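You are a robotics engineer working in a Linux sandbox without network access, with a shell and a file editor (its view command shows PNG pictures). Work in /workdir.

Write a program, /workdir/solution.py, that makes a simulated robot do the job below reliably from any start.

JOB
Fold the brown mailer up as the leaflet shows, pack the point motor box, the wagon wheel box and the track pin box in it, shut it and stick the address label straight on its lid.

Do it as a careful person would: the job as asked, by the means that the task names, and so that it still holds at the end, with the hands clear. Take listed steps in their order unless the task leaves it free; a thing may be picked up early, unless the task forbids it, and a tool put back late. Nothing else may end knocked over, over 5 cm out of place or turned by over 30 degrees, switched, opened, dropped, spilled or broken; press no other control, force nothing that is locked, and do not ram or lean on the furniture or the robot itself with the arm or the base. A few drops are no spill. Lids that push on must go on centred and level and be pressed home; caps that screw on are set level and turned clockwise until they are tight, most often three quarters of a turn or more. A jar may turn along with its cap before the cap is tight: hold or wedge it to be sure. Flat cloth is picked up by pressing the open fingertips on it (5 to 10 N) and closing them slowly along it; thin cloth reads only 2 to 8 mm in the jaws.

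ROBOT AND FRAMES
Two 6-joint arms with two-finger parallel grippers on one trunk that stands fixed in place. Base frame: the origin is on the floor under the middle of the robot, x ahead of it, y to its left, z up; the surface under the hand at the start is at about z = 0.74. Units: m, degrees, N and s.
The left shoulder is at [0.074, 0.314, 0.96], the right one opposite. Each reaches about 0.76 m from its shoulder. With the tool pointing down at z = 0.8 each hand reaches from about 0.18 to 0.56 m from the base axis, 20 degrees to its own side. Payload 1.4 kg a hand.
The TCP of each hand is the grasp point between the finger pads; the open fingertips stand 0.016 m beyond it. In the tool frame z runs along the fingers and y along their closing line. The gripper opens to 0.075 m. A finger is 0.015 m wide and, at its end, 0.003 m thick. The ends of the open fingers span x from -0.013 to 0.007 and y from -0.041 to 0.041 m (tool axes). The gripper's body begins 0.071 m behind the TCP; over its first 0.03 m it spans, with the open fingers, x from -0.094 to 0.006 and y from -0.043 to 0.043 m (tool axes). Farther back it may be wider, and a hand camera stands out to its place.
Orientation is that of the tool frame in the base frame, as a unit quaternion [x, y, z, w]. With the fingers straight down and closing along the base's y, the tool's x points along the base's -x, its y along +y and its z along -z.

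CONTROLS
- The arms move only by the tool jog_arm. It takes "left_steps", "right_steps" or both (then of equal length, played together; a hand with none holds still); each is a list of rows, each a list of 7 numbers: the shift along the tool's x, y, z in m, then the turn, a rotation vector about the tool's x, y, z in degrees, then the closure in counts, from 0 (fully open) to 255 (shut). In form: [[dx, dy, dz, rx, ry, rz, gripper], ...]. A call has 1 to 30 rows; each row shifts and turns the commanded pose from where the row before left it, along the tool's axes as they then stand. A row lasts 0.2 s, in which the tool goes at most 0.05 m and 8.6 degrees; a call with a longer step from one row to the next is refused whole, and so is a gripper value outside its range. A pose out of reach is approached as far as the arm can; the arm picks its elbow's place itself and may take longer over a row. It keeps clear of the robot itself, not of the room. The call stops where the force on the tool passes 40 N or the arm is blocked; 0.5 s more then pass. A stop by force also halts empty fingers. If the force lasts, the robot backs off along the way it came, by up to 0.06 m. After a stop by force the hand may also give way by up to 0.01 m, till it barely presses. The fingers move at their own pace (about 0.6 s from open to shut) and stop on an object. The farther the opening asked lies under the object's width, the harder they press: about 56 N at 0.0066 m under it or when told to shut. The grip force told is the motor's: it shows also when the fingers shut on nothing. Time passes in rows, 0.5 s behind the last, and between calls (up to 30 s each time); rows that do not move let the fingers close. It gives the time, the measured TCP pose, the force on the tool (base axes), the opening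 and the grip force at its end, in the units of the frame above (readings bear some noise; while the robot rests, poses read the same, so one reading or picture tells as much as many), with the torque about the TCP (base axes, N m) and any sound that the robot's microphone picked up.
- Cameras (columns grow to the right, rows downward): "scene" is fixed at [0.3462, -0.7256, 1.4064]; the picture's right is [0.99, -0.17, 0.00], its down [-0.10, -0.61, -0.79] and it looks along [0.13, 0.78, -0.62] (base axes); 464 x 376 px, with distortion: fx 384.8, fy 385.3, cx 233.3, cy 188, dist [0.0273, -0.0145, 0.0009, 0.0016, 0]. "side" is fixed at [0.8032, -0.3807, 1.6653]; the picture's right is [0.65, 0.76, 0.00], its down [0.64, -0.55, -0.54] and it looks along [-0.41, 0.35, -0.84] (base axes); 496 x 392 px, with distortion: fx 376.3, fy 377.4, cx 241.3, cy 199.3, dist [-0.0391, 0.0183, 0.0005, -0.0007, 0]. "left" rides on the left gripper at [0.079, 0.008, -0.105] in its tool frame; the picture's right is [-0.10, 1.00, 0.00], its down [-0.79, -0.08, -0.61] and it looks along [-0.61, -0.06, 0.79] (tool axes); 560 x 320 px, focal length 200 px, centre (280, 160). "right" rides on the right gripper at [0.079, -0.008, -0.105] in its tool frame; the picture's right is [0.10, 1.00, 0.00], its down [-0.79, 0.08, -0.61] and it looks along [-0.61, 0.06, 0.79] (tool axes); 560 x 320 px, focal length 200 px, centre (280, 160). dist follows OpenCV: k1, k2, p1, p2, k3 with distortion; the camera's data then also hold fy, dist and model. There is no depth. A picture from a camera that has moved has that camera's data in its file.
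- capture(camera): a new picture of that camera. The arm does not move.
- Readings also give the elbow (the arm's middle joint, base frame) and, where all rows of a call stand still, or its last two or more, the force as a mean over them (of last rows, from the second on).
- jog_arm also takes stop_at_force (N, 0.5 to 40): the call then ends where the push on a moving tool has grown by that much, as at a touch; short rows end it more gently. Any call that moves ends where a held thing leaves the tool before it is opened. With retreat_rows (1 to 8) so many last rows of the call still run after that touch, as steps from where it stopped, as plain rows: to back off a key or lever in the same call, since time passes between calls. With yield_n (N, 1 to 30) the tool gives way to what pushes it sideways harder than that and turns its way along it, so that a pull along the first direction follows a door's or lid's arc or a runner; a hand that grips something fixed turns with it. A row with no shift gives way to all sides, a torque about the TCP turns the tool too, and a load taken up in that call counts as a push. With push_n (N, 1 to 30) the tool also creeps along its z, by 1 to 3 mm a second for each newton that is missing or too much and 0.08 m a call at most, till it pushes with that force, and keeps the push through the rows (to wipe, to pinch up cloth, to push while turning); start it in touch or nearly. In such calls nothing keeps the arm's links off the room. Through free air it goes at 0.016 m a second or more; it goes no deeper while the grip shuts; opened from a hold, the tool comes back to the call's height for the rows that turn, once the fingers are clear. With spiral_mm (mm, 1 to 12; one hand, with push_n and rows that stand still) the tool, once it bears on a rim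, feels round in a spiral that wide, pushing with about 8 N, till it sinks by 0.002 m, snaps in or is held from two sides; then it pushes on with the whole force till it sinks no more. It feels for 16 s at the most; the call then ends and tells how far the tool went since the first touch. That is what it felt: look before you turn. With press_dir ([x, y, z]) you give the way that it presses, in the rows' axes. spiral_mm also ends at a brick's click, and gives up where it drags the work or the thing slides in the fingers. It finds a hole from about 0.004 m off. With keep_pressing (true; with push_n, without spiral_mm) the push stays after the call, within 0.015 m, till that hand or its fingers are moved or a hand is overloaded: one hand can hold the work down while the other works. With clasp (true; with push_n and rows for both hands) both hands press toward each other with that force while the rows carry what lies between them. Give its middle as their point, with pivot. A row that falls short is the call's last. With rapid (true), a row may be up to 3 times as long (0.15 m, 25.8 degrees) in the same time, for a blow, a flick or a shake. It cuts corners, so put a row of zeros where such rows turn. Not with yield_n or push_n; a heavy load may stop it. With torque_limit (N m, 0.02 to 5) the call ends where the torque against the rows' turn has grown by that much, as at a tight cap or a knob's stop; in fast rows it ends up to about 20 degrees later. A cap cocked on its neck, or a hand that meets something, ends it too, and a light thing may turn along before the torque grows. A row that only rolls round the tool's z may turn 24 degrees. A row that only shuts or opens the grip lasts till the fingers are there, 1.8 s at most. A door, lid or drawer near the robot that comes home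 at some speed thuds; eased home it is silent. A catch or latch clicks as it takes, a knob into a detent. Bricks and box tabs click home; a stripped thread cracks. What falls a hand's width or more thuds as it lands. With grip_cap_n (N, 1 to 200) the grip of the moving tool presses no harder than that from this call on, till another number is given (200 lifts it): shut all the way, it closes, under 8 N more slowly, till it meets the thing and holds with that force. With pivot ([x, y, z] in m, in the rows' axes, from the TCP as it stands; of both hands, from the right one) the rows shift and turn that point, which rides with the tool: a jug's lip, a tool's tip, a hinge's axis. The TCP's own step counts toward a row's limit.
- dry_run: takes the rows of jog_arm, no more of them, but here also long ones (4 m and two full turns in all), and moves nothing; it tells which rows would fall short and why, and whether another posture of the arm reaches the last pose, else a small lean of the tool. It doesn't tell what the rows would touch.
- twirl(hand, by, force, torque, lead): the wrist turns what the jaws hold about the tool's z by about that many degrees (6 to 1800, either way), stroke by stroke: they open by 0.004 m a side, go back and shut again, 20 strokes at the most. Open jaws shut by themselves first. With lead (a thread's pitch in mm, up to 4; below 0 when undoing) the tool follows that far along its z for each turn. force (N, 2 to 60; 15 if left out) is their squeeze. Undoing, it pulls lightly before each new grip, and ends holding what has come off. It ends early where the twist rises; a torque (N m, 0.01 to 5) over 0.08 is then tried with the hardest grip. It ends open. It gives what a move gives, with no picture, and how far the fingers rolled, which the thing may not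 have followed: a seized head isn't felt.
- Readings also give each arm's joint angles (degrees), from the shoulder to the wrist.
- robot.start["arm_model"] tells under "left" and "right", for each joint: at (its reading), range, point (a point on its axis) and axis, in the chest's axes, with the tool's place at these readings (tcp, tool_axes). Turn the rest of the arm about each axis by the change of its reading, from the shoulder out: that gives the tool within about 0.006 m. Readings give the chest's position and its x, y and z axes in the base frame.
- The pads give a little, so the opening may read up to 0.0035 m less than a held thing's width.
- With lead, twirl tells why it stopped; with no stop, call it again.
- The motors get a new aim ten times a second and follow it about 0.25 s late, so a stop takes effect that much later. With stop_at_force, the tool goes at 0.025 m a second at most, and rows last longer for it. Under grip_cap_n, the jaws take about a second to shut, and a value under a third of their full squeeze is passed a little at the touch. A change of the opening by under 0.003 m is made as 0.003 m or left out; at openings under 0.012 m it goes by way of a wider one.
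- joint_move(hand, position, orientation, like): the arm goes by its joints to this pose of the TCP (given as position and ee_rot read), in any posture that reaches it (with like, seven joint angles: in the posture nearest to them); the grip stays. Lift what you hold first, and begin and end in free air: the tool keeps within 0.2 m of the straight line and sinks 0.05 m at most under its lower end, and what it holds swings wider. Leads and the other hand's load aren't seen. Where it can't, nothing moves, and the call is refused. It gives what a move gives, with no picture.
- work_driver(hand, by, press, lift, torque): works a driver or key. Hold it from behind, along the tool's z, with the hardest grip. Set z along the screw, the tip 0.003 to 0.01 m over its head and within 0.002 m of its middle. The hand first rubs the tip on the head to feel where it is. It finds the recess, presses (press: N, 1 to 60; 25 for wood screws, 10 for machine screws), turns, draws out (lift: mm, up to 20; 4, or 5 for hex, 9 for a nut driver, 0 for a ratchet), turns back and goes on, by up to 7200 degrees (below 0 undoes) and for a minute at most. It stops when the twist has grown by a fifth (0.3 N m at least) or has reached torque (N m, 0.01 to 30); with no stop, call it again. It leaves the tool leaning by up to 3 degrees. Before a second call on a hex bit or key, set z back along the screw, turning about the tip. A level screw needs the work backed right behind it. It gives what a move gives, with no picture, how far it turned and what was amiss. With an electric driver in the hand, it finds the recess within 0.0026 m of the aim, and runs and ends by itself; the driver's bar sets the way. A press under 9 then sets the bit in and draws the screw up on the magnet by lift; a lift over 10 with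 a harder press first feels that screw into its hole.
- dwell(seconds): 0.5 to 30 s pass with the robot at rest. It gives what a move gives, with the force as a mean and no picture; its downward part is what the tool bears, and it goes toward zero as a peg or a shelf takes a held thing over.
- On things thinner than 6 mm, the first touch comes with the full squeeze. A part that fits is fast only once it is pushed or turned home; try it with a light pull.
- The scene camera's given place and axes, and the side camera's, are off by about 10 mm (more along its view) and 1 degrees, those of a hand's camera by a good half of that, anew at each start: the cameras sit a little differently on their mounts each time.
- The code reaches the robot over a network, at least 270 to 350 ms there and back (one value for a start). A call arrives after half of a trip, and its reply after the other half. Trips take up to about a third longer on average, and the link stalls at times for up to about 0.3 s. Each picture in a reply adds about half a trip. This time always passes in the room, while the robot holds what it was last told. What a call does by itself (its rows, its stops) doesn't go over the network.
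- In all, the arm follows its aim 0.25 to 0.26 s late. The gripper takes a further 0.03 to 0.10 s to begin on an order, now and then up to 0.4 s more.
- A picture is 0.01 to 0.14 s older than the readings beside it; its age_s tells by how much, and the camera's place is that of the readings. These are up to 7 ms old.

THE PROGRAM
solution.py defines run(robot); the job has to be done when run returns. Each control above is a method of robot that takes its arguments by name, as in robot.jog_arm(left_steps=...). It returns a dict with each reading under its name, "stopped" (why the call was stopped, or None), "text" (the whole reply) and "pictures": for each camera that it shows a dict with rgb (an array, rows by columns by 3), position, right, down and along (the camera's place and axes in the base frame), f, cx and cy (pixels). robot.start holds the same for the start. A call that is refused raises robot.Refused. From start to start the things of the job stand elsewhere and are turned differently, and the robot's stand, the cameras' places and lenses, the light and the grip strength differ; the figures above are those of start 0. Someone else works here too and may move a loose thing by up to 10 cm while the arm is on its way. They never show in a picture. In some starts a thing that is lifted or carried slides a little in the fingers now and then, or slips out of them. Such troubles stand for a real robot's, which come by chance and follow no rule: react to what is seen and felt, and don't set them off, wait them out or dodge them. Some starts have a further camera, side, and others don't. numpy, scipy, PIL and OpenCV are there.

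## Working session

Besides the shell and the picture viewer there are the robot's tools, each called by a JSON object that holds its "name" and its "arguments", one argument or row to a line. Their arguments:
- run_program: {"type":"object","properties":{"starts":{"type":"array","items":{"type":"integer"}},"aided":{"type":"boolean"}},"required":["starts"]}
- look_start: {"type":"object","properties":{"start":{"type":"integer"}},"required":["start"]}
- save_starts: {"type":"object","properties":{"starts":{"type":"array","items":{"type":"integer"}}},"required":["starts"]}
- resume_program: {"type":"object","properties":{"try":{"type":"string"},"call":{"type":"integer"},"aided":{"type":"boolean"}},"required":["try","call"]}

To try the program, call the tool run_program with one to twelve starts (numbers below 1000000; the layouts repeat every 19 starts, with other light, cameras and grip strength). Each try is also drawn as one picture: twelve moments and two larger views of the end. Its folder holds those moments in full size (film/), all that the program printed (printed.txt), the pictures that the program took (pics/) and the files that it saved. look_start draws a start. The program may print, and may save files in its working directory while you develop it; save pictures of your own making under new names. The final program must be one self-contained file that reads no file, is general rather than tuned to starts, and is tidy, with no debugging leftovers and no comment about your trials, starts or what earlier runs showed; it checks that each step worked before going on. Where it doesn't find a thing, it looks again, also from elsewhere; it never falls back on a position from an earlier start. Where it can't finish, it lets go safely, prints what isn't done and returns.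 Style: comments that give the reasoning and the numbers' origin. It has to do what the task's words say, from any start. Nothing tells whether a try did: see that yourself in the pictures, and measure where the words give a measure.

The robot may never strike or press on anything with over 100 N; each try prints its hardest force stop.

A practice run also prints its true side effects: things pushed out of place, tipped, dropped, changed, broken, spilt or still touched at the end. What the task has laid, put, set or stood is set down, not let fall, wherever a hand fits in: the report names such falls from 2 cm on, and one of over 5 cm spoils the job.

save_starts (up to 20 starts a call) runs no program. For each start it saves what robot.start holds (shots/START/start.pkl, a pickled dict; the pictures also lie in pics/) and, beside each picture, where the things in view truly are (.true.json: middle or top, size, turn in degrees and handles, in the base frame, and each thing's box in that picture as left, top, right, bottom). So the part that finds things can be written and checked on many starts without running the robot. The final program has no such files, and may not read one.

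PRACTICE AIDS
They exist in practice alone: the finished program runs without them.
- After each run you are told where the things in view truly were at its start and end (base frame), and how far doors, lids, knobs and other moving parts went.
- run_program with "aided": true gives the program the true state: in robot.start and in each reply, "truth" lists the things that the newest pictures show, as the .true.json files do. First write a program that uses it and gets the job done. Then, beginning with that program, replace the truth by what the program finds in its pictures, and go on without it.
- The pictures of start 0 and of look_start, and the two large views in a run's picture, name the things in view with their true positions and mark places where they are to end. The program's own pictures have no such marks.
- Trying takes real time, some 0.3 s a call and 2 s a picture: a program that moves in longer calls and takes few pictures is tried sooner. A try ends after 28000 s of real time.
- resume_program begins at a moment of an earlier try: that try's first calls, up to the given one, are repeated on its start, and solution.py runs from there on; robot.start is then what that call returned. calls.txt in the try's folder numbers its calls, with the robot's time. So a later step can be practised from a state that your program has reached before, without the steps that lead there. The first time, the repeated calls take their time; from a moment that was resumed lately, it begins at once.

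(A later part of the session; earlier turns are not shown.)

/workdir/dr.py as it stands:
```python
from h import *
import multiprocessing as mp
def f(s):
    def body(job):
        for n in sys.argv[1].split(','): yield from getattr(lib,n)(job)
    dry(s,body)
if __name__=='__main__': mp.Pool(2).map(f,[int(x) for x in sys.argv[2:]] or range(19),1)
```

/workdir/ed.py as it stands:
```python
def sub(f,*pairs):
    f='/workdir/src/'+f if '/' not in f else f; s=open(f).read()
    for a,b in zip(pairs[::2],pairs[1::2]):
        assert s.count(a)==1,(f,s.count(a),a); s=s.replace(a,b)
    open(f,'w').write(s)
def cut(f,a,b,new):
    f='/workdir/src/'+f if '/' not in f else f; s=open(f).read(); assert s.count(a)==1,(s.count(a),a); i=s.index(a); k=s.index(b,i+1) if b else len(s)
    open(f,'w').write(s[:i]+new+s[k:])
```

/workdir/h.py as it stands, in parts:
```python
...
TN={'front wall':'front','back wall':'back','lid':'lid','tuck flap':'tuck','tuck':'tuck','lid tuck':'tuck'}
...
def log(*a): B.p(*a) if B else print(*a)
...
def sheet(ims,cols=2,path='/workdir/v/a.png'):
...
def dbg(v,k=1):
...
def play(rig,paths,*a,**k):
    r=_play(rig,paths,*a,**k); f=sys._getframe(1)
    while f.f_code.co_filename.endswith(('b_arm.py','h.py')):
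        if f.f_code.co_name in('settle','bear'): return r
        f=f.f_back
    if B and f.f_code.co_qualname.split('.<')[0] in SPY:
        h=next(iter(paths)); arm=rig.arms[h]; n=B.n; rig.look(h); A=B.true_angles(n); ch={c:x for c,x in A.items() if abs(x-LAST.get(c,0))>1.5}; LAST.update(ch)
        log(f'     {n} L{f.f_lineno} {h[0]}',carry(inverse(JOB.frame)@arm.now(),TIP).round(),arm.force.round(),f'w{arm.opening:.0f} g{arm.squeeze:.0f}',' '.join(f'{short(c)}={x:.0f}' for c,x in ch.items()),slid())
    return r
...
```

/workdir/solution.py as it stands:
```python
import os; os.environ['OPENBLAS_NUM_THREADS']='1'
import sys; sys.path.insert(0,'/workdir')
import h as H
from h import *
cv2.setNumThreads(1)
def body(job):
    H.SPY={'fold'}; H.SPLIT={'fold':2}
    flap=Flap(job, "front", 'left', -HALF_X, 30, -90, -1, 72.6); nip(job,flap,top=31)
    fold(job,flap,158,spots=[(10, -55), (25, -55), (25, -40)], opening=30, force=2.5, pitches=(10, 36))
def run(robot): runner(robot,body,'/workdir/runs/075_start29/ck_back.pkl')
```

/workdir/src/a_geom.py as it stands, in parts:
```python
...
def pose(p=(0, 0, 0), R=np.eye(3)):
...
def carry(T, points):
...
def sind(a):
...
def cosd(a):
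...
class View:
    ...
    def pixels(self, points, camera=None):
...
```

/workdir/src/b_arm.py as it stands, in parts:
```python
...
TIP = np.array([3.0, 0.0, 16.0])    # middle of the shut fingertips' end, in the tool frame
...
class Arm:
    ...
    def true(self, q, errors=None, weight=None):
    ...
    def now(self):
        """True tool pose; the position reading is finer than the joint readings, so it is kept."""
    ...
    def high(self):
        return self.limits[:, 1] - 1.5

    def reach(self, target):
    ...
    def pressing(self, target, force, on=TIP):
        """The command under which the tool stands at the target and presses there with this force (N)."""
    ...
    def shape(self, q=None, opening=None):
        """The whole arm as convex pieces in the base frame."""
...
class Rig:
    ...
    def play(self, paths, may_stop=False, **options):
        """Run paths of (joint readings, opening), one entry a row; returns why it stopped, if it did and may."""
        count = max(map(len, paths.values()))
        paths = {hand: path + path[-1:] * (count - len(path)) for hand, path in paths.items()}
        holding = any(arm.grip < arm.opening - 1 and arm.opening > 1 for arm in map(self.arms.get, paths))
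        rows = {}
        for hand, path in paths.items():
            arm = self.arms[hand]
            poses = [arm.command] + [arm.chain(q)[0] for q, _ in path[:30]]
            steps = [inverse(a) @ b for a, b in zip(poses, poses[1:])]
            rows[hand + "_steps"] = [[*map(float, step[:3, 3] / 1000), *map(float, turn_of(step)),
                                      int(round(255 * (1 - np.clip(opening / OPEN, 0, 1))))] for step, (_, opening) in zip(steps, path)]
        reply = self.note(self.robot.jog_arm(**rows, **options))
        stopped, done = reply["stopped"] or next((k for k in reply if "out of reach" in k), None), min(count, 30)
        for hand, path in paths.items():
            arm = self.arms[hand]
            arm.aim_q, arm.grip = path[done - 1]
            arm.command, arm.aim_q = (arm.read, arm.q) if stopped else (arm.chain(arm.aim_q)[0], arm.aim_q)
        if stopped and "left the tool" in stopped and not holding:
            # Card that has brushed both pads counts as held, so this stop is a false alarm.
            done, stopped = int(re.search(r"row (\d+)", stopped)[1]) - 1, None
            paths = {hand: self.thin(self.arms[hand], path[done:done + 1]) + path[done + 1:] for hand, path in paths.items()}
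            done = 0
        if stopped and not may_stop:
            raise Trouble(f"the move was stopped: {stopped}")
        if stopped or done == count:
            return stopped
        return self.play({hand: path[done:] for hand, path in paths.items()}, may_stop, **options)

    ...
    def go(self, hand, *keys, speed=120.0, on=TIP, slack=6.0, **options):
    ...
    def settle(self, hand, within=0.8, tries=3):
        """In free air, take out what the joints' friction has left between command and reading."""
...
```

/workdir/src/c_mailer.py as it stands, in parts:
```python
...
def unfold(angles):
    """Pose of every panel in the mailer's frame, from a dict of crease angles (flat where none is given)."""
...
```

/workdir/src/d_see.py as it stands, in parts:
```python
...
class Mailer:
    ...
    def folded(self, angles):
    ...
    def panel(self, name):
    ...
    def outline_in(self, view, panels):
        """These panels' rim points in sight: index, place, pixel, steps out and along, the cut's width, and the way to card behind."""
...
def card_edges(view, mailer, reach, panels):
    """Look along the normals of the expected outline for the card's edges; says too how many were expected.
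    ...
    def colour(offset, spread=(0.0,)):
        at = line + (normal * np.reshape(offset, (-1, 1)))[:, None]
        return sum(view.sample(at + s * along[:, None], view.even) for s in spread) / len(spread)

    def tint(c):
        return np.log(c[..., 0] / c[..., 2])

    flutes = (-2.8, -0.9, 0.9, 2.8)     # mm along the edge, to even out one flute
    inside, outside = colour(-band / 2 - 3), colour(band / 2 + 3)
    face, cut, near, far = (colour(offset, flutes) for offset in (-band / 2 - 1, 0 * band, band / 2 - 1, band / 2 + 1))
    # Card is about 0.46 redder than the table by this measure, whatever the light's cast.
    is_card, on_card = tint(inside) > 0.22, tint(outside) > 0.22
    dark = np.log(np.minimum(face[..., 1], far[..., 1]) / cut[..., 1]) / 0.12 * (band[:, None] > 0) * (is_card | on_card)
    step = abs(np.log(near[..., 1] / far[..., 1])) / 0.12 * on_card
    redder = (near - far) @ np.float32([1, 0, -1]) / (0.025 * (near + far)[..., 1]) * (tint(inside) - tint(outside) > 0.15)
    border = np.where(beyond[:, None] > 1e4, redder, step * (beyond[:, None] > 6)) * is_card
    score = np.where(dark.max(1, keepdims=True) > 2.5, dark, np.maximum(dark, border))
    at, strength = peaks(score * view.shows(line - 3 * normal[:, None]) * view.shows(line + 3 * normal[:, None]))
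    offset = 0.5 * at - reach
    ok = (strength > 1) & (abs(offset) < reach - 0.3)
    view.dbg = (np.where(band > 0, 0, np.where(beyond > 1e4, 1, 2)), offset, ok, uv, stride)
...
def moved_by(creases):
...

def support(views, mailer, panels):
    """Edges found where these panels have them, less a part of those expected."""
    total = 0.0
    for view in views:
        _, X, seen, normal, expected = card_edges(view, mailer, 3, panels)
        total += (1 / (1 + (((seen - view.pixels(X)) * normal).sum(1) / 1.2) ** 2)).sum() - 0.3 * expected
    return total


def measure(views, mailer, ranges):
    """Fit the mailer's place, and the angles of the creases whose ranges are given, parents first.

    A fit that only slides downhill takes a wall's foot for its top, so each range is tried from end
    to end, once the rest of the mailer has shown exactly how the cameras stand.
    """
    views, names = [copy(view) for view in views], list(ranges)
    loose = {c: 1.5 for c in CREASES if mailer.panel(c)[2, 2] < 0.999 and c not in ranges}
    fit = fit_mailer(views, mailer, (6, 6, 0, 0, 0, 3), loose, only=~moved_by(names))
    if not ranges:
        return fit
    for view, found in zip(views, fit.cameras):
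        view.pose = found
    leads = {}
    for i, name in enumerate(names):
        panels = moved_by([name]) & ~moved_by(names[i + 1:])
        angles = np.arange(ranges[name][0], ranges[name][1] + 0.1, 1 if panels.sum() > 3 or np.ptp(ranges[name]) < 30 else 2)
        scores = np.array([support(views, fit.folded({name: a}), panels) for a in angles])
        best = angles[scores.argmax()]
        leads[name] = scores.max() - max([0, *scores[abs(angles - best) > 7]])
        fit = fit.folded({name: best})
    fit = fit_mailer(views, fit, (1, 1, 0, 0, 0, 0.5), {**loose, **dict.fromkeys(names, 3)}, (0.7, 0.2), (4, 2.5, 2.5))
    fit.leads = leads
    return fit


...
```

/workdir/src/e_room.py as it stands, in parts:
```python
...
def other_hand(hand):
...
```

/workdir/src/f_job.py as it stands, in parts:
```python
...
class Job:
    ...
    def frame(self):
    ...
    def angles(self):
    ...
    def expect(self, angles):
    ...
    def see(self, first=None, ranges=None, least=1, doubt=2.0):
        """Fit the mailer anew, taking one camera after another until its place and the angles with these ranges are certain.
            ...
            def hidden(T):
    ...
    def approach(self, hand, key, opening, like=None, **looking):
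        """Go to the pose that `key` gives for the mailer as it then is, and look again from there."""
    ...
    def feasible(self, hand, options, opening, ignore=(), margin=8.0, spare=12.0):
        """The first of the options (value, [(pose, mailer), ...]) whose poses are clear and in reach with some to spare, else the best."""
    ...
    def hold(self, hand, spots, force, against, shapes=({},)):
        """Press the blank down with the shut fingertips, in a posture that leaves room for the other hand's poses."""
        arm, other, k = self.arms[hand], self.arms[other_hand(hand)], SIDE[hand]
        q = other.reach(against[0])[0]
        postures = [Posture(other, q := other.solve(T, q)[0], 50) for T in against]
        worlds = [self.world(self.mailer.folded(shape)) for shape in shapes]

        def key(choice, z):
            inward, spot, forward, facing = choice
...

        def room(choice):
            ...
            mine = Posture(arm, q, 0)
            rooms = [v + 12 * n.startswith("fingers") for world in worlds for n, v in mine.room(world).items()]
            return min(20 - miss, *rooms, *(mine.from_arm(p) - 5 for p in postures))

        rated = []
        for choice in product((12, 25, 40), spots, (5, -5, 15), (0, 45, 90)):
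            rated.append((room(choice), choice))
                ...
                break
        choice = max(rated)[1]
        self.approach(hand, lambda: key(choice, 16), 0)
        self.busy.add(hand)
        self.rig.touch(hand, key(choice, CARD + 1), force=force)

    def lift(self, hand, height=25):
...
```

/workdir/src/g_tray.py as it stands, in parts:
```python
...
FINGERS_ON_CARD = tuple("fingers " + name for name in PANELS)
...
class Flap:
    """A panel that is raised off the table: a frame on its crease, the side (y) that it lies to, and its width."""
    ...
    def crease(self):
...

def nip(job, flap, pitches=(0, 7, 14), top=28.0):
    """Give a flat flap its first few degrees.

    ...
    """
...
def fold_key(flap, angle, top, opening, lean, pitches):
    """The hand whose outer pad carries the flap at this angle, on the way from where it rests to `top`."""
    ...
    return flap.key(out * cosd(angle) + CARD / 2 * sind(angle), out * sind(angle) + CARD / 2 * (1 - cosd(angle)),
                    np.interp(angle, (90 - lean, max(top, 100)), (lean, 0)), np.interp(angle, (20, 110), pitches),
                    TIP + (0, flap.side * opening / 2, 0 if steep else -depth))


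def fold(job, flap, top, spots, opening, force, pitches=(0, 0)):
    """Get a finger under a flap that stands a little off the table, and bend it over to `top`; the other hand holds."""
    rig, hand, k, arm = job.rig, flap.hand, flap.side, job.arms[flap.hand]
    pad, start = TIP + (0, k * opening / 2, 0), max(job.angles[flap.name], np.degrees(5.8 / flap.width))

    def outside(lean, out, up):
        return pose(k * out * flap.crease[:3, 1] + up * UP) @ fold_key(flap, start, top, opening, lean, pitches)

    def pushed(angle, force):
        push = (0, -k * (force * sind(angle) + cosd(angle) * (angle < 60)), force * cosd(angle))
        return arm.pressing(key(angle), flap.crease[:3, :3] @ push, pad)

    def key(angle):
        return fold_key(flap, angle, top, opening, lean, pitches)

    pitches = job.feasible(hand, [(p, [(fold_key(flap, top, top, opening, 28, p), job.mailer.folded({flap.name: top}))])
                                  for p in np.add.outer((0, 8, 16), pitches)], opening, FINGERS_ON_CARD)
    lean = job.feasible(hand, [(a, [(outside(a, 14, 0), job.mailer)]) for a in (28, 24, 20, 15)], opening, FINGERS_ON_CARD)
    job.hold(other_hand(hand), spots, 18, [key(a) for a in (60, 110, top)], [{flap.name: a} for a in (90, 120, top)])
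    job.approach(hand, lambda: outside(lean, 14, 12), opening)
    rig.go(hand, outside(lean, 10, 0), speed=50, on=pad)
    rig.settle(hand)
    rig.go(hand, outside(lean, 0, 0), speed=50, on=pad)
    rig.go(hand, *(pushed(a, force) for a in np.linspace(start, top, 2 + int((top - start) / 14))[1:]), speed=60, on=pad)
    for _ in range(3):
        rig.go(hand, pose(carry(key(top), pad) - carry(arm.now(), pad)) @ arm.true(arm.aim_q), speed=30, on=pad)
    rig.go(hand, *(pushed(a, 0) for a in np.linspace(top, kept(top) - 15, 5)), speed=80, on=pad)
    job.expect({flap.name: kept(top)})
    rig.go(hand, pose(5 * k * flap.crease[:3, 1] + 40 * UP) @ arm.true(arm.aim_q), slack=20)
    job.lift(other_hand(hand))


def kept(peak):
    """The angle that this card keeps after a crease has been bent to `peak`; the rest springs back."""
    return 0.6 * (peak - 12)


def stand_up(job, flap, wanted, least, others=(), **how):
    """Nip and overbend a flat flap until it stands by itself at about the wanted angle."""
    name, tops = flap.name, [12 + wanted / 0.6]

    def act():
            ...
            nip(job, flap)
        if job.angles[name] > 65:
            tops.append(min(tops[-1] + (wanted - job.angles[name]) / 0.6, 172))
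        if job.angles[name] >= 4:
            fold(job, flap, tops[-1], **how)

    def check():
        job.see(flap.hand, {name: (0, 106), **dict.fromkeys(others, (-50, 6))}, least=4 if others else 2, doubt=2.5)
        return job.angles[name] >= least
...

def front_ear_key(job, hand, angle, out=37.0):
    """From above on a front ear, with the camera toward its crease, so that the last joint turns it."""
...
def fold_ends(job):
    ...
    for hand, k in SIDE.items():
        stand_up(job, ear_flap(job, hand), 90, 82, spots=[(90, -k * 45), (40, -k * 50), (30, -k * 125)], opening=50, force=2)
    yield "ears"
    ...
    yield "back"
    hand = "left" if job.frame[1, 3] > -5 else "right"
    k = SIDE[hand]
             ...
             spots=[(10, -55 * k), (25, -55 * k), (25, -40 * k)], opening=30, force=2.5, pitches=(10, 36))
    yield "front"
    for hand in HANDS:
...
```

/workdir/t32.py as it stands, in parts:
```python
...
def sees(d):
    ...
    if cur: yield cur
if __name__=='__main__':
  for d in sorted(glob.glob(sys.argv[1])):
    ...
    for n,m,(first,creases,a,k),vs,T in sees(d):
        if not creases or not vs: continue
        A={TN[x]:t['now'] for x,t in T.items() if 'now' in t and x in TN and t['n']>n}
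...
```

```bash
cd /workdir && cat > t35.py <<'E'
from t32 import *
d,N=sys.argv[1],int(sys.argv[2])
for n,m,(first,R,a,k),vs,T in sees('runs/'+d.replace('_','_start')):
    if n<N<=n+len(vs): break
A={TN[x]:t['now'] for x,t in T.items() if 'now' in t and x in TN}
f=measure(vs,m,R); print({c:(round(f.angles[c]),round(A[c]),round(f.leads[c])) for c in R})
name=list(R)[-1]
for v,c in zip(vs,f.cameras): v.pose=c
P=moved_by([name])
for v in vs: print(v.name,[round(support([v],f.folded({name:a}),P)) for a in (f.angles[name],A[name]-2,A[name],A[name]+2)])
ims=[]
for a in (f.angles[name],A[name]):
    for v in vs:
        if hasattr(v,'dbg'): del v.dbg
        card_edges(v,f.folded({name:a}),3,P); c=v.pixels(carry(f.panel(name),np.r_[PANELS[name][3].mean(0),0])).astype(int)
        im=dbg(v,2); im=im[::-1,::-1] if v.hand else im; im=np.pad(im,((400,400),(400,400),(0,0))); c=np.clip(c*2+400,200,np.array(im.shape[1::-1])-200); im=im[c[1]-150:c[1]+150,c[0]-170:c[0]+170]; ims.append(im[::-1,::-1] if v.hand else im)
sheet(ims,len(vs))
E
python3 t35.py 075_25 477
```

```text
{'front': (91, 92, 46), 'left front ear': (-2, 88, 0)}
left [3, 1, 5, 1]
scene [-4, 0, 0, 0]
side [1, -3, -3, -4]
right [0, -1, 0, 0]
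```

View /workdir/v/a.png

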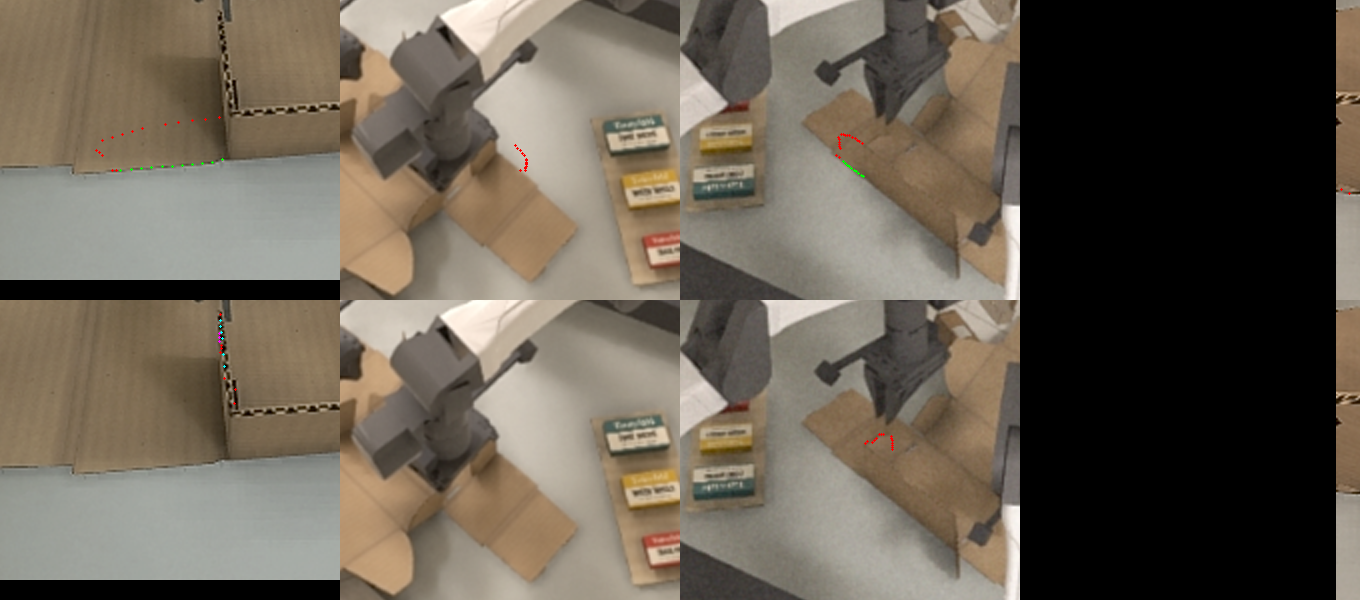

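```bash
cd /workdir && cat > e1.py <<'E'
from ed import *
sub('d_see.py','''    face, cut, near, far = (colour(offset, flutes) for offset in (-band / 2 - 1, 0 * band, band / 2 - 1, band / 2 + 1))
''','''    face, near, far = (colour(offset, flutes) for offset in (-band / 2 - 1, band / 2 - 1, band / 2 + 1))
    cut = np.sort([colour(0 * band, [s])[..., 1] for s in flutes], axis=0)[:2].mean(0)     # the hollows are dark
''',"/ cut[..., 1]) / 0.12","/ cut) / 0.14",
'''def support(views''','''def blinded(view, mailer, panels):
    """The view with these panels' outline counted as hidden, so that no other panel can claim it."""
    view = copy(view)
    view.hidden = view.hidden.copy()
    _, _, uv, _, along, _, beyond = mailer.outline_in(view, panels)
    cv2.polylines(view.hidden, np.round(np.stack([uv - 2.5 * along, uv + 2.5 * along], 1)[beyond > 6]).astype(np.int32), False, 1, 2)
    return view


def support(views''',
'''        scores = np.array([support(views, fit.folded({name: a}), panels) for a in angles])
''','''        rest = [blinded(view, fit, ~moved_by(names[i:])) for view in views]
        scores = np.array([support(rest, fit.folded({name: a}), panels) for a in angles])
        scores += 4 * np.exp(-((angles - mailer.angles[name]) / 8) ** 2)       # where little is seen, the expected angle wins
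''')
E
python3 e1.py; sed -i 's/R={c:(-4,20) if.*/R=creases if isinstance(creases,dict) else {c:(-4,20) if len(vs)==4 and "ear" in c else (-4,60) if c=="back" else (-50,20) if "front ear" in c else (-4,110) for c in creases}/; s/if not creases or not vs: continue/if not creases or not vs or T["brown mailer"]["tilt"]>2: continue/; s/        out.append(. ..join(f"{short(c)}=\(.*\)$/        ALL.extend((abs(f.angles[c]-A[c]),f.leads[c]) for c in creases if c in A); out+=[f"{n}:{short(c)}={f.angles[c]:.0f}\/{A[c]:.0f}(l{f.leads[c]:.0f},d{f.doubt[c]:.1f},{len(vs)}v)" for c in creases if c in A and (abs(f.angles[c]-A[c])>2.5 or f.leads[c]<8)]/; s/^if __name__/ALL=[]\nif __name__/' t32.py; echo "  print(len(ALL),np.percentile(ALL,[10,50,90],axis=0).tolist())" >> t32.py; python3 t32.py 'runs/07[45]_*' | cut -c1-500
```

```text
074_start19 
074_start25 
074_start29 153:RBear=91/94(l15,d0.7,2v)
074_start36 
075_start19 
075_start25 158:RBear=9/9(l7,d1.5,4v) | 355:RFear=-2/0(l7,d1.8,4v) | 414:RFear=-4/0(l4,d2.2,4v) | 444:LFear=-40/-40(l7,d2.0,4v) | 444:RFear=-38/-40(l2,d1.9,4v) | 473:LFear=89/88(l3,d0.8,4v) | 488:LFear=-1/88(l6,d0.7,4v) | 504:LFear=89/88(l7,d1.6,4v)
075_start29 174:RBear=91/94(l14,d0.7,2v) | 304:front=9/8(l5,d1.6,4v) | 304:LFear=0/1(l5,d1.6,4v) | 304:RFear=-2/1(l10,d2.1,4v) | 334:front=8/8(l7,d1.6,4v) | 334:LFear=1/1(l4,d1.6,4v) | 363:RFear=2/-0(l6,d1.7,4v)
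075_start36 159:RBear=90/92(l13,d0.7,2v) | 293:front=80/80(l-1,d0.4,4v) | 293:LFear=-14/-4(l7,d1.7,4v)
103 [[0.11675239179381974, 6.7334879461796735], [0.6986821125155824, 19.540023396505234], [1.991867649410961, 92.51377525780235]]
```

```bash
cd /workdir && cat > e1.py <<'E'
from ed import *
sub('b_arm.py',"        return self.limits[:, 1] - 1.5\n","        return self.limits[:, 1] - (1.5, 1.5, 1.5, 5, 1.5, 1.5)      # the wrist needs a command beyond its reading\n",
'''        if stopped and "left the tool"''','''        if stopped and not reply["stopped"] and "at its end" in str(reply[stopped]):
            stopped = None      # the plans stay within the joints' ranges, so this is a matter of some mm
        if stopped and "left the tool"''')
cut('g_tray.py',"def fold(job","def kept(",'''def fold(job, flap, top, spots, opening, force, pitches=(0, 0)):
    """Get a finger under a flap that stands off the table, and bend it over to `top`; the other hand holds the blank down."""
    rig, hand, k, arm = job.rig, flap.hand, flap.side, job.arms[flap.hand]
    pad, rest = TIP + (0, k * opening / 2, 0), job.angles[flap.name]
    angles = np.linspace(max(rest, np.degrees(5.8 / flap.width)), top, 2 + int((top - rest) / 14))

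    def outside(lean, out, up):
        return pose(k * out * flap.crease[:3, 1] + up * UP) @ fold_key(flap, angles[0], top, opening, lean, pitches)

    def pushed(angle, force):
        """Low down, 1.5 N more keep the pad against the edge, which it lifts by friction."""
        push = (0, -k * (force * sind(angle) + 1.5 * cosd(angle) * (angle < 60)), force * cosd(angle))
        return arm.pressing(key(angle), flap.crease[:3, :3] @ push, pad)

    def key(angle):
        return fold_key(flap, angle, top, opening, lean, pitches)

    pitches = job.feasible(hand, [(p, [(fold_key(flap, top, top, opening, 28, p), job.mailer.folded({flap.name: top}))])
                                  for p in np.add.outer((0, 8, 16), pitches)], opening, FINGERS_ON_CARD)
    lean = job.feasible(hand, [(a, [(outside(a, 14, 0), job.mailer)]) for a in (28, 24, 20, 15)], opening, FINGERS_ON_CARD)
    job.hold(other_hand(hand), spots, 23, [key(a) for a in angles[::-3]], [{flap.name: a} for a in angles[::-3]])
    job.approach(hand, lambda: outside(lean, 14, 12), opening)
    rig.go(hand, outside(lean, 10, 0), speed=50, on=pad)
    rig.settle(hand)
    rig.go(hand, outside(lean, -1.5, 0), speed=50, on=pad)
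    rig.go(hand, *(pushed(a, force * min(1, 0.5 + (a - rest) / 60)) for a in angles[1:]), speed=60, on=pad)
    if top > 130:       # now a degree is a mm, so the blank's slip and the wrist's give are taken out
        job.expect({flap.name: top - 8})
        job.see(other_hand(hand))
        for _ in range(3):
            rig.go(hand, pose(carry(key(top), pad) - carry(arm.now(), pad)) @ arm.true(arm.aim_q), speed=30, on=pad)
    rig.go(hand, *(pushed(a, 0) for a in np.linspace(top, kept(top) - 15, 5)), speed=80, on=pad)
    job.expect({flap.name: kept(top)})
    rig.go(hand, pose(5 * k * flap.crease[:3, 1] + 40 * UP) @ arm.true(arm.aim_q), slack=20)
    job.lift(other_hand(hand))


''')
sub('g_tray.py','''        if job.angles[name] > 65:
            tops.append(min(tops[-1] + (wanted - job.angles[name]) / 0.6, 172))
''','''        if job.angles[name] > wanted - 25:     # it has fallen short; it must not go too far either
            tops.append(min(tops[-1] + min((wanted - job.angles[name]) / 0.6, 7), 172))
''',"tops = flap.name, [12 + wanted / 0.6]","tops = flap.name, [10 + wanted / 0.6]",
"job.see(flap.hand, {name: (0, 106), **dict.fromkeys(others, (-50, 6))}, least=4 if others else 2, doubt=2.5)","job.see(flap.hand, {name: (0, 106), **dict.fromkeys(others, (-50, 6))}, least=3 if others else 2, doubt=2.5)",
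"def nip(job, flap, pitches=(0, 7, 14), top=28.0):","def nip(job, flap, pitches=(0, 7, 14), top=31.0):",
"opening=50, force=2)","opening=50, force=2)")
cut('g_tray.py',"    hand = \"left\" if job.frame[1, 3] > -5","    yield \"front\"",'''    raise_front(job)
''')
sub('g_tray.py',"def front_ear_key(",'''def raise_front(job):
    """First up, with the floor held down close to the crease; then over, with the holding hand out of the wall's way."""
    hand = "left" if job.frame[1, 3] > -5 else "right"
    k, how = SIDE[hand], {"opening": 30, "force": 4, "pitches": (10, 36)}
    stand_up(job, Flap(job, "front", hand, -HALF_X, 30 * k, -90 * k, -k, 72.6), 55, 35,
             spots=[(x, -k * y) for y in (35, 50) for x in (-15, -25, -5)], **how)
    stand_up(job, Flap(job, "front", hand, -HALF_X, -20 * k, -90 * k, -k, 72.6), 88.5, 86.5, [h + " front ear" for h in HANDS],
             spots=[(x, -k * y) for y in (110, 130) for x in (25, 10, 40)], **how)


def front_ear_key(''')
sub('f_job.py',"rooms = [v + 12 * n.startswith(\"fingers\") for","rooms = [v + 12 * (n in under) for",
"        def key(choice, z):","        under = [\"fingers table\"] + [\"fingers \" + n for n, T in zip(PANELS, self.mailer.panels) if T[2, 2] > 0.999]\n\n        def key(choice, z):",
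"(5, -5, 15), (0, 45, 90)):","(5, -5, 15), (0, 45, 90)):")
sub('f_job.py','''for n, T in zip(PANELS, self.mailer.panels) if T[2, 2] > 0.999]''','''for n, T in unfold({**self.angles, **shapes[0]}).items() if T[2, 2] > 0.999]''',
'''        choice = max(rated)[1]
''','''        choice = max(rated)[1]
        log("    hold", round(max(rated)[0]), choice)
''')
sub('g_tray.py',"spots=[(90, -k * 45), (40, -k * 50), (30, -k * 125)]","spots=[(90, -k * 45), (40, -k * 50), (30, -k * 125)]")
E
python3 e1.py; export OPENBLAS_NUM_THREADS=1; python3 dr.py fold_ends 0 6 10 17 7 8 2>&1 | cut -c1-200 | grep -v "hold 1[6-9]\|hold 20"
```

```text
    hold 8 (25, (-5, -50), 5, 45)
0 ears(345,0,0) back(430,-0,0) front(430,-0,0) twisted(430,-0,0) | fold:l:other arm=2
    hold 8 (25, (-5, 50), 5, 45)
6 ears(309,-50,-0) back(430,-11,-0) front(430,-11,-0) twisted(430,-11,-0) | fold:r:other arm=1
    hold 8 (25, (-5, -50), 5, 45)
10 ears(345,-1,-0) back(430,0,-0) front(430,0,-0) twisted(430,0,-0) | fold:l:other arm=2
    hold 9 (25, (-5, 50), 15, 0)
17 ears(356,-22,1) back(445,-101,2) front(445,-101,2) twisted(445,-101,2) | 
    hold 7 (40, (-5, -50), 5, 45)
7 ears(345,20,0) back(430,56,0) front(430,56,0) twisted(430,56,0) | Job.hold:r:right back ear=4 Job.lift:r:right back ear=4 Job.lift:r:other arm=5
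    hold 7 (25, (-5, -50), 5, 45)
8 ears(368,-0,-0) back(456,-0,-0) front(456,-0,-0) twisted(456,-0,-0) | fold:l:other arm=-3
```

```bash
cd /workdir && cat > e1.py <<'E'
from ed import *
sub('g_tray.py',"np.interp(angle, (20, 110), pitches)","np.interp(angle, (15, 85), pitches)",'"pitches": (10, 36)','"pitches": (10, 40)',
"-HALF_X, 30 * k, -90","-HALF_X, 35 * k, -90","for y in (35, 50) for x in (-15, -25, -5)]","for y in (35, 50) for x in (-15, -5, 5)]")
sub('f_job.py',"(5, -5, 15), (0, 45, 90)):","(5, -5, 15), (0, 30, 60, 90)):")
E
python3 e1.py; export OPENBLAS_NUM_THREADS=1; python3 dr.py fold_ends 0 6 10 17 7 8 2>&1 | cut -c1-200 | grep -v "hold 1[6-9]\|hold 20"
```

```text
    hold 11 (25, (-5, -50), 5, 30)
0 ears(345,0,0) back(430,-0,0) front(430,-0,0) twisted(430,-0,0) | Job.hold:r:right back ear=4 Job.lift:r:right back ear=4
    hold 11 (25, (-5, 50), 5, 30)
6 ears(309,-50,-0) back(430,-11,-0) front(430,-11,-0) twisted(430,-11,-0) | Job.hold:l:left back ear=4 Job.lift:l:left back ear=4
    hold 11 (25, (-5, -50), 5, 30)
10 ears(345,-1,-0) back(430,0,-0) front(430,0,-0) twisted(430,0,-0) | Job.hold:r:right back ear=4 Job.lift:r:right back ear=4
    hold 12 (25, (-5, 35), 5, 30)
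17 ears(356,-22,1) back(445,-101,2) front(445,-101,2) twisted(445,-101,2) | 
    hold 12 (25, (-5, -35), 5, 30)
7 ears(345,20,0) back(430,56,0) front(430,56,0) twisted(430,56,0) | 
    hold 11 (25, (-5, -50), 5, 30)
8 ears(368,-0,-0) back(456,-0,-0) front(456,-0,-0) twisted(456,-0,-0) | Job.hold:r:right back ear=4 Job.lift:r:right back ear=4
```

```bash
cd /workdir && for r in 058 059 060 070; do echo "#$r"; grep -v "^import\|^from\|^def run\|^if __\|^$" runs/${r}_start0/solution.py | cut -c1-400; done; sed -n 189,191p ops.py
```

```text
#058
def body(b):
    o=b.resume('/workdir/runs/057_start0/ck_squeeze.pkl'); s=Ops(b,o); rig=s.rig; s.A.update({'left outer':90,'left top':85,'left inner':95})
    s.st('a','left'); F=s.sync(); g='right'; h='left'
    rig.grasp(h,16); rig.go(h,s.wall_key(h)); rig.settle(h); rig.grasp(h,0); s.st('hold',h)
    rig.grasp(g,16); rig.go(g,rig.arms[g].now()@pose((0,0,-45)),slack=20); s.st('free',g); s.park(g)
    G=level(362,-15,0); rig.go(h,s.wall_key(h,G),speed=40); rig.settle(h); s.F=G; s.st('moved',h); F=s.sync(); b.check('left',o)
    s.nip(g,F@level(-38,-173.1,0,0),-1,71,top=26,pitch=13); F=s.sync()
    s.side_lift(g,pitch=24); F=s.sync(); b.check('lifted',o)
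    s.side_roll(g); rig.grasp(g,7); s.st('squeeze',g); rig.grasp(g,30); s.st('open',g,cams=(g,'side','scene'),keep=('side','scene')); s.sync(); b.check('tray',o)
#059
def body(b):
    o=b.resume('/workdir/runs/058_start0/ck_lifted.pkl'); s=Ops(b,o); rig=s.rig; g='right'; h='left'
    s.side_roll(g); rig.grasp(g,7); s.st('squeeze',g); rig.grasp(g,30); s.st('open',g,cams=(g,'side','scene'),keep=('side','scene')); s.sync(); b.check('tray',o)
#060
def body(b):
    o=b.resume('/workdir/runs/059_start0/ck_tray.pkl'); s=Ops(b,o); rig=s.rig; g='right'; h='left'
    K=lambda h,z:s.wall_key(h,z=z,X=22,pitch=40)@pose((0,0,-16))@pose((-3,0,0))
    rig.grasp(h,18); rig.go(h,s.wall_key(h,z=110),slack=20); s.park(h)
    for x in (g,h):
        if x==h: s.travel(h,K(h,90),18)
        rig.go(x,(K(x,25),18)); rig.settle(x)
        for z in (10,6,3,0,-3,-6):
            rig.go(x,K(x,z),speed=30); s.st(f'z{z}',x)
            if rig.arms[x].force[2]>20: break
        rig.go(x,K(x,25),K(x,90)); s.st('up',x,keep=(x,)); s.park(x)
    s.st('end',g,cams=('side','scene'),keep=('side','scene')); s.sync(); b.check('tray',o)
#070
def body(b):
    o=b.resume('/workdir/runs/060_start0/ck_tray.pkl'); s=Ops(b,o); rig=s.rig; s.A.update(TRAY); h='left'; s.move(h,level(415,-20,0))
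    s.pack('point motor box',(85,50,17),(573,393),-5,0)
    s.pack('wagon wheel box',(75,45,16),(565,311),-5,0,base=20)
    s.pack('track pin box',(60,40,16),(557,229),-5,0,base=36); s.st('all',h,keep=(h,)); s.park(h); s.sync(); b.check('packed',o)
    s.move(h,level(468,-10,0)); s.wings(); s.sync(); s.park('right'); b.check('wings',o)
    s.tuck_bend(); s.sync(); b.check('bent',o)
    s.shut(); s.sync(); b.check('shut',o)
    P=lambda z:s.F@tool((-38,0,z),(12,-12))
    s.travel(h,P(105),0); rig.settle(h)
    for z in (84,80,77,74,71,68):
        rig.go(h,P(z),speed=30); s.st(f'z{z}',h)
        if rig.arms[h].force[2]>20: break
    rig.go(h,P(110)); s.st('free',h,keep=(h,)); s.park(h); s.st('end',h,cams=('side',),keep=('side',)); s.sync(); b.check('closed',o)
def chain_at(h,a,t,r,X,z=1.5):
    k=SIDE[h]; U=unfold({h+' outer':a,h+' top':t/2,h+' inner':t/2})[h+' inner']
    return carry(U,(X,k*(173.1+r),z))+UP*1.2
```

```bash
cd /workdir && for r in 054 057 059 060; do echo "#$r"; grep -v '^ *[~^]' runs/${r}_start0/log.txt | sed 's/\. / /g; s/\.\]/]/g; s/  */ /g; s/\[ /[/g' | cut -c1-135 | tail -$([ $r = 054 ] && echo 22 || echo 16) | head -16; done; grep -v "^import\|^from\|^def run\|^if __\|^$" runs/057_start0/solution.py | cut -c1-300
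```

```text
#054
hold left 22.6 0 130 -5 40 30 other=25
[305] grip [-49.5 -126.5 53.4] [-0.3 -0.2 1.6] w2 LFear=91 RFear=11 LBear=88 RBear=88 M=[430, -11, 741],-2,t0
[307] ear90 [-21.3 -91 54.9] [1.9 -0.8 0.5] w2 Fwall=89 LFear=91 RFear=88 LBear=88 RBear=88 M=[430, -11, 742],-2,t0
[310] top [-45.3 -57 54.1] [1 -0.3 5.2] w2 Fwall=90 LFear=91 RFear=161 LBear=88 RBear=88 M=[430, -11, 741],-2,t0
[314] off [-21.1 -90.1 96.6] [-0.9 -0.9 0 ] w16 Fwall=89 LFear=91 RFear=90 LBear=88 RBear=88 M=[430, -11, 741],-2,t0
[323] grip [-60.3 20.7 50.2] [-0.1 0.5 0.4] w2 Fwall=89 LFear=91 RFear=90 LBear=88 Bwall=38 RBear=88 M=[428, -13, 742],-3,t0
[330] dragged [-59.7 20.8 93.2] [-0.1 -0.2 -1.7] w20 Fwall=88 LFear=91 RFear=90 LBear=88 Bwall=37 RBear=88 M=[349, -15, 742],0,t0
CHECK ears 330
[343] off [-15.1 214.1 34.9] [1.6 0.4 -0.9] w75 Fwall=88 LFear=90 LBear=88 Bwall=37 M=[350, -20, 742],1,t0
[350] grip [80.6 -91 55.6] [1.7 1.2 -0.1] w2 LFear=90 RFear=90 Bwall=37 RBear=90 M=[350, -21, 743],1,t1
[353] back91 [25.5 -90.5 53.8] [0.3 -0.1 0.7] w2 Fwall=88 RFear=90 Bwall=89 RBear=89 M=[349, -20, 742],0,t0
[358] under [-15.7 213.1 52.7] [0.1 -0.1 -1.7] w30 Fwall=88 RFear=89 Bwall=89 RBear=89 M=[349, -22, 742],0,t0
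[360] pinch [-16.3 199.8 60.6] [0.6 0.3 -0.8] w0 Fwall=88 RFear=89 Bwall=89 RBear=89 M=[349, -22, 742],0,t0
[363] raised [-18.1 77.7 131.1] [-1.5 1.2 0.4] w0 LFear=90 RFear=89 LBear=88 Bwall=89 RBear=90 M=[349, -21, 742],0,t0
[367] free [-30.8 174.9 138.9] [0.2 -0.4 -0.2] w25 Fwall=88 RFear=89 Bwall=89 RBear=90 M=[349, -21, 742],0,t0
CHECK lifted 367
#057
[376] 85 [-15.5 119 82 ] [0.8 0.5 -1.4] w75 RBear=94 LWtop=10 LIwall=14 RFear=90 LOwall=85 LFear=90 Bwall=90 M=[347, -19, 742],4,t0
[378] 35 [-13.9 86 109.5] [0.1 0.3 0 ] w75 RBear=94 LWtop=13 LIwall=19 RFear=90 LOwall=90 LFear=90 Bwall=90 M=[347, -19, 742],4,t0
[380] 75 [-13.2 62.4 86.5] [-0.4 2.6 0.9] w75 RBear=94 LWtop=38 LIwall=32 RFear=89 LOwall=90 LFear=90 Bwall=90 M=[347, -19, 742],4,t0
[382] 115 [-12.1 62.4 52.6] [-0.9 1.1 1.6] w66 RBear=94 LWtop=76 LIwall=33 RFear=89 LOwall=90 LFear=90 Bwall=90 Fwall=88 M=[347, -20, 7
[384] 150 [-12.1 74.7 31.2] [-1.1 1.7 4 ] w38 RBear=94 LWtop=99 LIwall=47 RFear=89 LOwall=90 LFear=90 Bwall=90 Fwall=88 M=[347, -21, 74
[386] 165 [-11.6 80.9 27.3] [-0.7 1.2 5.4] w25 RBear=95 LWtop=98 LIwall=63 RFear=89 LOwall=90 LFear=90 Bwall=90 Fwall=88 M=[346, -22, 7
[388] 173 [-11.9 82.4 26.9] [-2.8 1.9 11 ] w20 RBear=95 LWtop=83 LIwall=83 RFear=89 LOwall=90 LFear=90 Bwall=90 Fwall=88 M=[347, -22, 7
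 STOP 389 stopped in row 1 (left hand): the held thing left the tool; the commanded pose is now the measured one
 NOTE 389 heard click, click
[390] 180 [-12.7 88.6 24.9] [0.7 -0.1 0.5] w11 RBear=95 LWtop=80 LIwall=99 RFear=89 LOwall=90 LFear=90 Bwall=90 Fwall=88 M=[347, -22, 7
CHECK squeeze 390
[392] squeeze [-12.4 88.4 25.1] [1.1 1.3 1.2] w9 RBear=95 LWtop=81 LIwall=100 RFear=89 LOwall=90 LFear=90 Bwall=90 Fwall=88 M=[347, -22
[394] open [-12.3 88.4 25.2] [0 0.3 0.1] w40 RBear=95 LWtop=81 LIwall=98 RFear=89 LOwall=90 LFear=90 Bwall=90 Fwall=88 M=[347, -22, 742
#059
[431] start [-14 -206.6 37.7] [0.6 -0.8 -0.7] w45 LIwall=100 LOwall=90 LWtop=81 LFear=90 RIwall=14 RWtop=6 ROwall=37 Fwall=88 Bwall=90 
[433] 35 [-13.5 -90.3 104.3] [0.1 -1.2 -1 ] w75 LIwall=100 LOwall=90 LWtop=81 LFear=90 RIwall=20 RWtop=11 ROwall=90 Fwall=88 RFear=90 R
[435] 115 [-12.5 -61.8 49.3] [0.1 -0.1 1.5] w70 LIwall=100 LOwall=90 LWtop=81 LFear=90 RIwall=34 RWtop=77 ROwall=90 Fwall=88 Bwall=90 R
[437] 150 [-12.4 -72 24.1] [-0.1 -0.2 1.7] w44 LIwall=100 LOwall=90 LWtop=81 LFear=90 RIwall=46 RWtop=99 ROwall=90 Fwall=88 Bwall=90 RF
[439] 165 [-12.8 -79.2 20.7] [-2.5 -2.3 10.5] w27 LIwall=100 LOwall=90 LWtop=81 LFear=90 RIwall=63 RWtop=98 ROwall=90 Fwall=88 RFear=90
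 STOP 440 stopped in row 1 (right hand): the held thing left the tool; the commanded pose is now the measured one
[441] 173 [-11.1 -83.3 20.7] [-0.9 -1.5 3.4] w19 LIwall=100 LOwall=90 LWtop=81 LFear=90 RIwall=92 RWtop=78 ROwall=89 Fwall=88 RFear=90 
 STOP 442 stopped in row 2 (right hand): the held thing left the tool; the commanded pose is now the measured one
[443] 180 [-10.3 -87.4 20.4] [0 0 0.3] w14 LIwall=100 LOwall=90 LWtop=81 LFear=90 RIwall=110 RWtop=69 ROwall=90 Fwall=88 RFear=90 RBear
[445] squeeze [-10.4 -88.3 20.2] [0.6 0.7 2.5] w9 LIwall=100 LOwall=90 LWtop=81 LFear=90 RIwall=107 RWtop=74 ROwall=90 Fwall=88 RFear=9
[449] open [-11.2 -88.3 19.8] [0.4 0.4 0.1] w30 LIwall=100 LOwall=90 LWtop=81 LFear=90 RIwall=102 RWtop=78 ROwall=90 Fwall=88 RFear=90 
CHECK tray 449
#060
[456] z10 [14.8 -89.6 25.2] [0.2 -1 0.7] w18 RIwall=101 ROwall=90 RBear=90 RWtop=78 RFear=90 Bwall=90 Fwall=88 LIwall=98 LOwall=90 M=[3
[458] z6 [14.2 -89.2 21.7] [0.4 0 1.2] w18 RIwall=101 ROwall=90 RBear=90 RWtop=78 RFear=90 Bwall=90 Fwall=88 LIwall=98 LOwall=90 M=[365
 NOTE 459 heard click, click
[460] z3 [14 -89.1 19.3] [-0.1 -1 4.3] w18 RIwall=99 ROwall=90 RBear=90 RWtop=81 RFear=90 Bwall=90 Fwall=89 LIwall=98 LOwall=90 M=[365,
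[462] z0 [15.3 -87.5 19 ] [-4 -1.7 12.3] w18 RIwall=96 ROwall=90 RBear=90 RWtop=84 RFear=90 Bwall=90 Fwall=89 LIwall=98 LOwall=90 M=[36
[464] z-3 [17.5 -87.4 18.1] [-5.6 -1.5 16.1] w18 RIwall=91 ROwall=90 RBear=90 RWtop=89 RFear=90 Bwall=90 Fwall=89 LIwall=98 LOwall=90 M
[466] z-6 [21.1 -86.1 18.7] [-6.1 -3.3 20.3] w18 RIwall=91 ROwall=90 RBear=90 RWtop=89 RFear=90 Bwall=90 Fwall=89 LIwall=98 LOwall=90 M
[468] up [13.5 -91.7 105.3] [-0.7 0.2 -1.2] w18 RIwall=91 ROwall=90 RBear=90 RWtop=88 RFear=90 Bwall=90 Fwall=89 LWtop=81 M=[369, -8, 7
[475] z10 [13.6 89.2 23.7] [0.2 -0.1 1.6] w18 RIwall=91 ROwall=90 RBear=90 Bwall=90 Fwall=89 LIwall=98 LOwall=90 LWtop=81 LFear=90 M=[3
[477] z6 [13.6 89.7 19.1] [-0.5 0.2 1.1] w18 RIwall=91 RBear=90 RFear=90 Bwall=90 Fwall=89 LIwall=98 LOwall=90 LWtop=81 LFear=90 M=[369
[479] z3 [14 88.8 18.1] [-1 1.4 6.2] w18 RIwall=91 RBear=90 RFear=90 Bwall=90 Fwall=89 LIwall=98 LOwall=90 LWtop=81 LFear=90 M=[370, -9
[481] z0 [15.4 89.6 17.2] [-4.6 2.2 14 ] w18 RIwall=91 ROwall=90 RBear=90 Bwall=90 Fwall=89 LIwall=91 LOwall=90 LWtop=89 LFear=90 M=[37
[483] z-3 [16.4 89.6 16.5] [-6.7 2.9 22.5] w18 RIwall=91 ROwall=90 RBear=90 Bwall=90 Fwall=89 LIwall=89 LOwall=90 LWtop=90 LFear=90 M=[
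[485] up [11.8 89.3 101.8] [0.7 -0.2 -1.7] w18 RIwall=91 RWtop=88 Bwall=90 Fwall=89 LIwall=89 LOwall=90 LWtop=90 LFear=90 M=[370, -9, 7
[488] end [-39 -366.5 211.8] [-0.6 0.8 0.2] w18 RIwall=91 ROwall=90 RWtop=88 RFear=90 LOwall=90 LWtop=90 LFear=90 M=[370, -9, 741],1,t0
CHECK tray 488
def body(b):
    o=b.resume('/workdir/runs/055_start0/ck_lifted.pkl'); s=Ops(b,o); rig=s.rig; F=s.F; h='left'; s.A['left outer']=40
    s.side_roll(h); b.check('squeeze',o); rig.grasp(h,7); s.st('squeeze',h); rig.grasp(h,40); s.st('open',h,keep=(h,))
```

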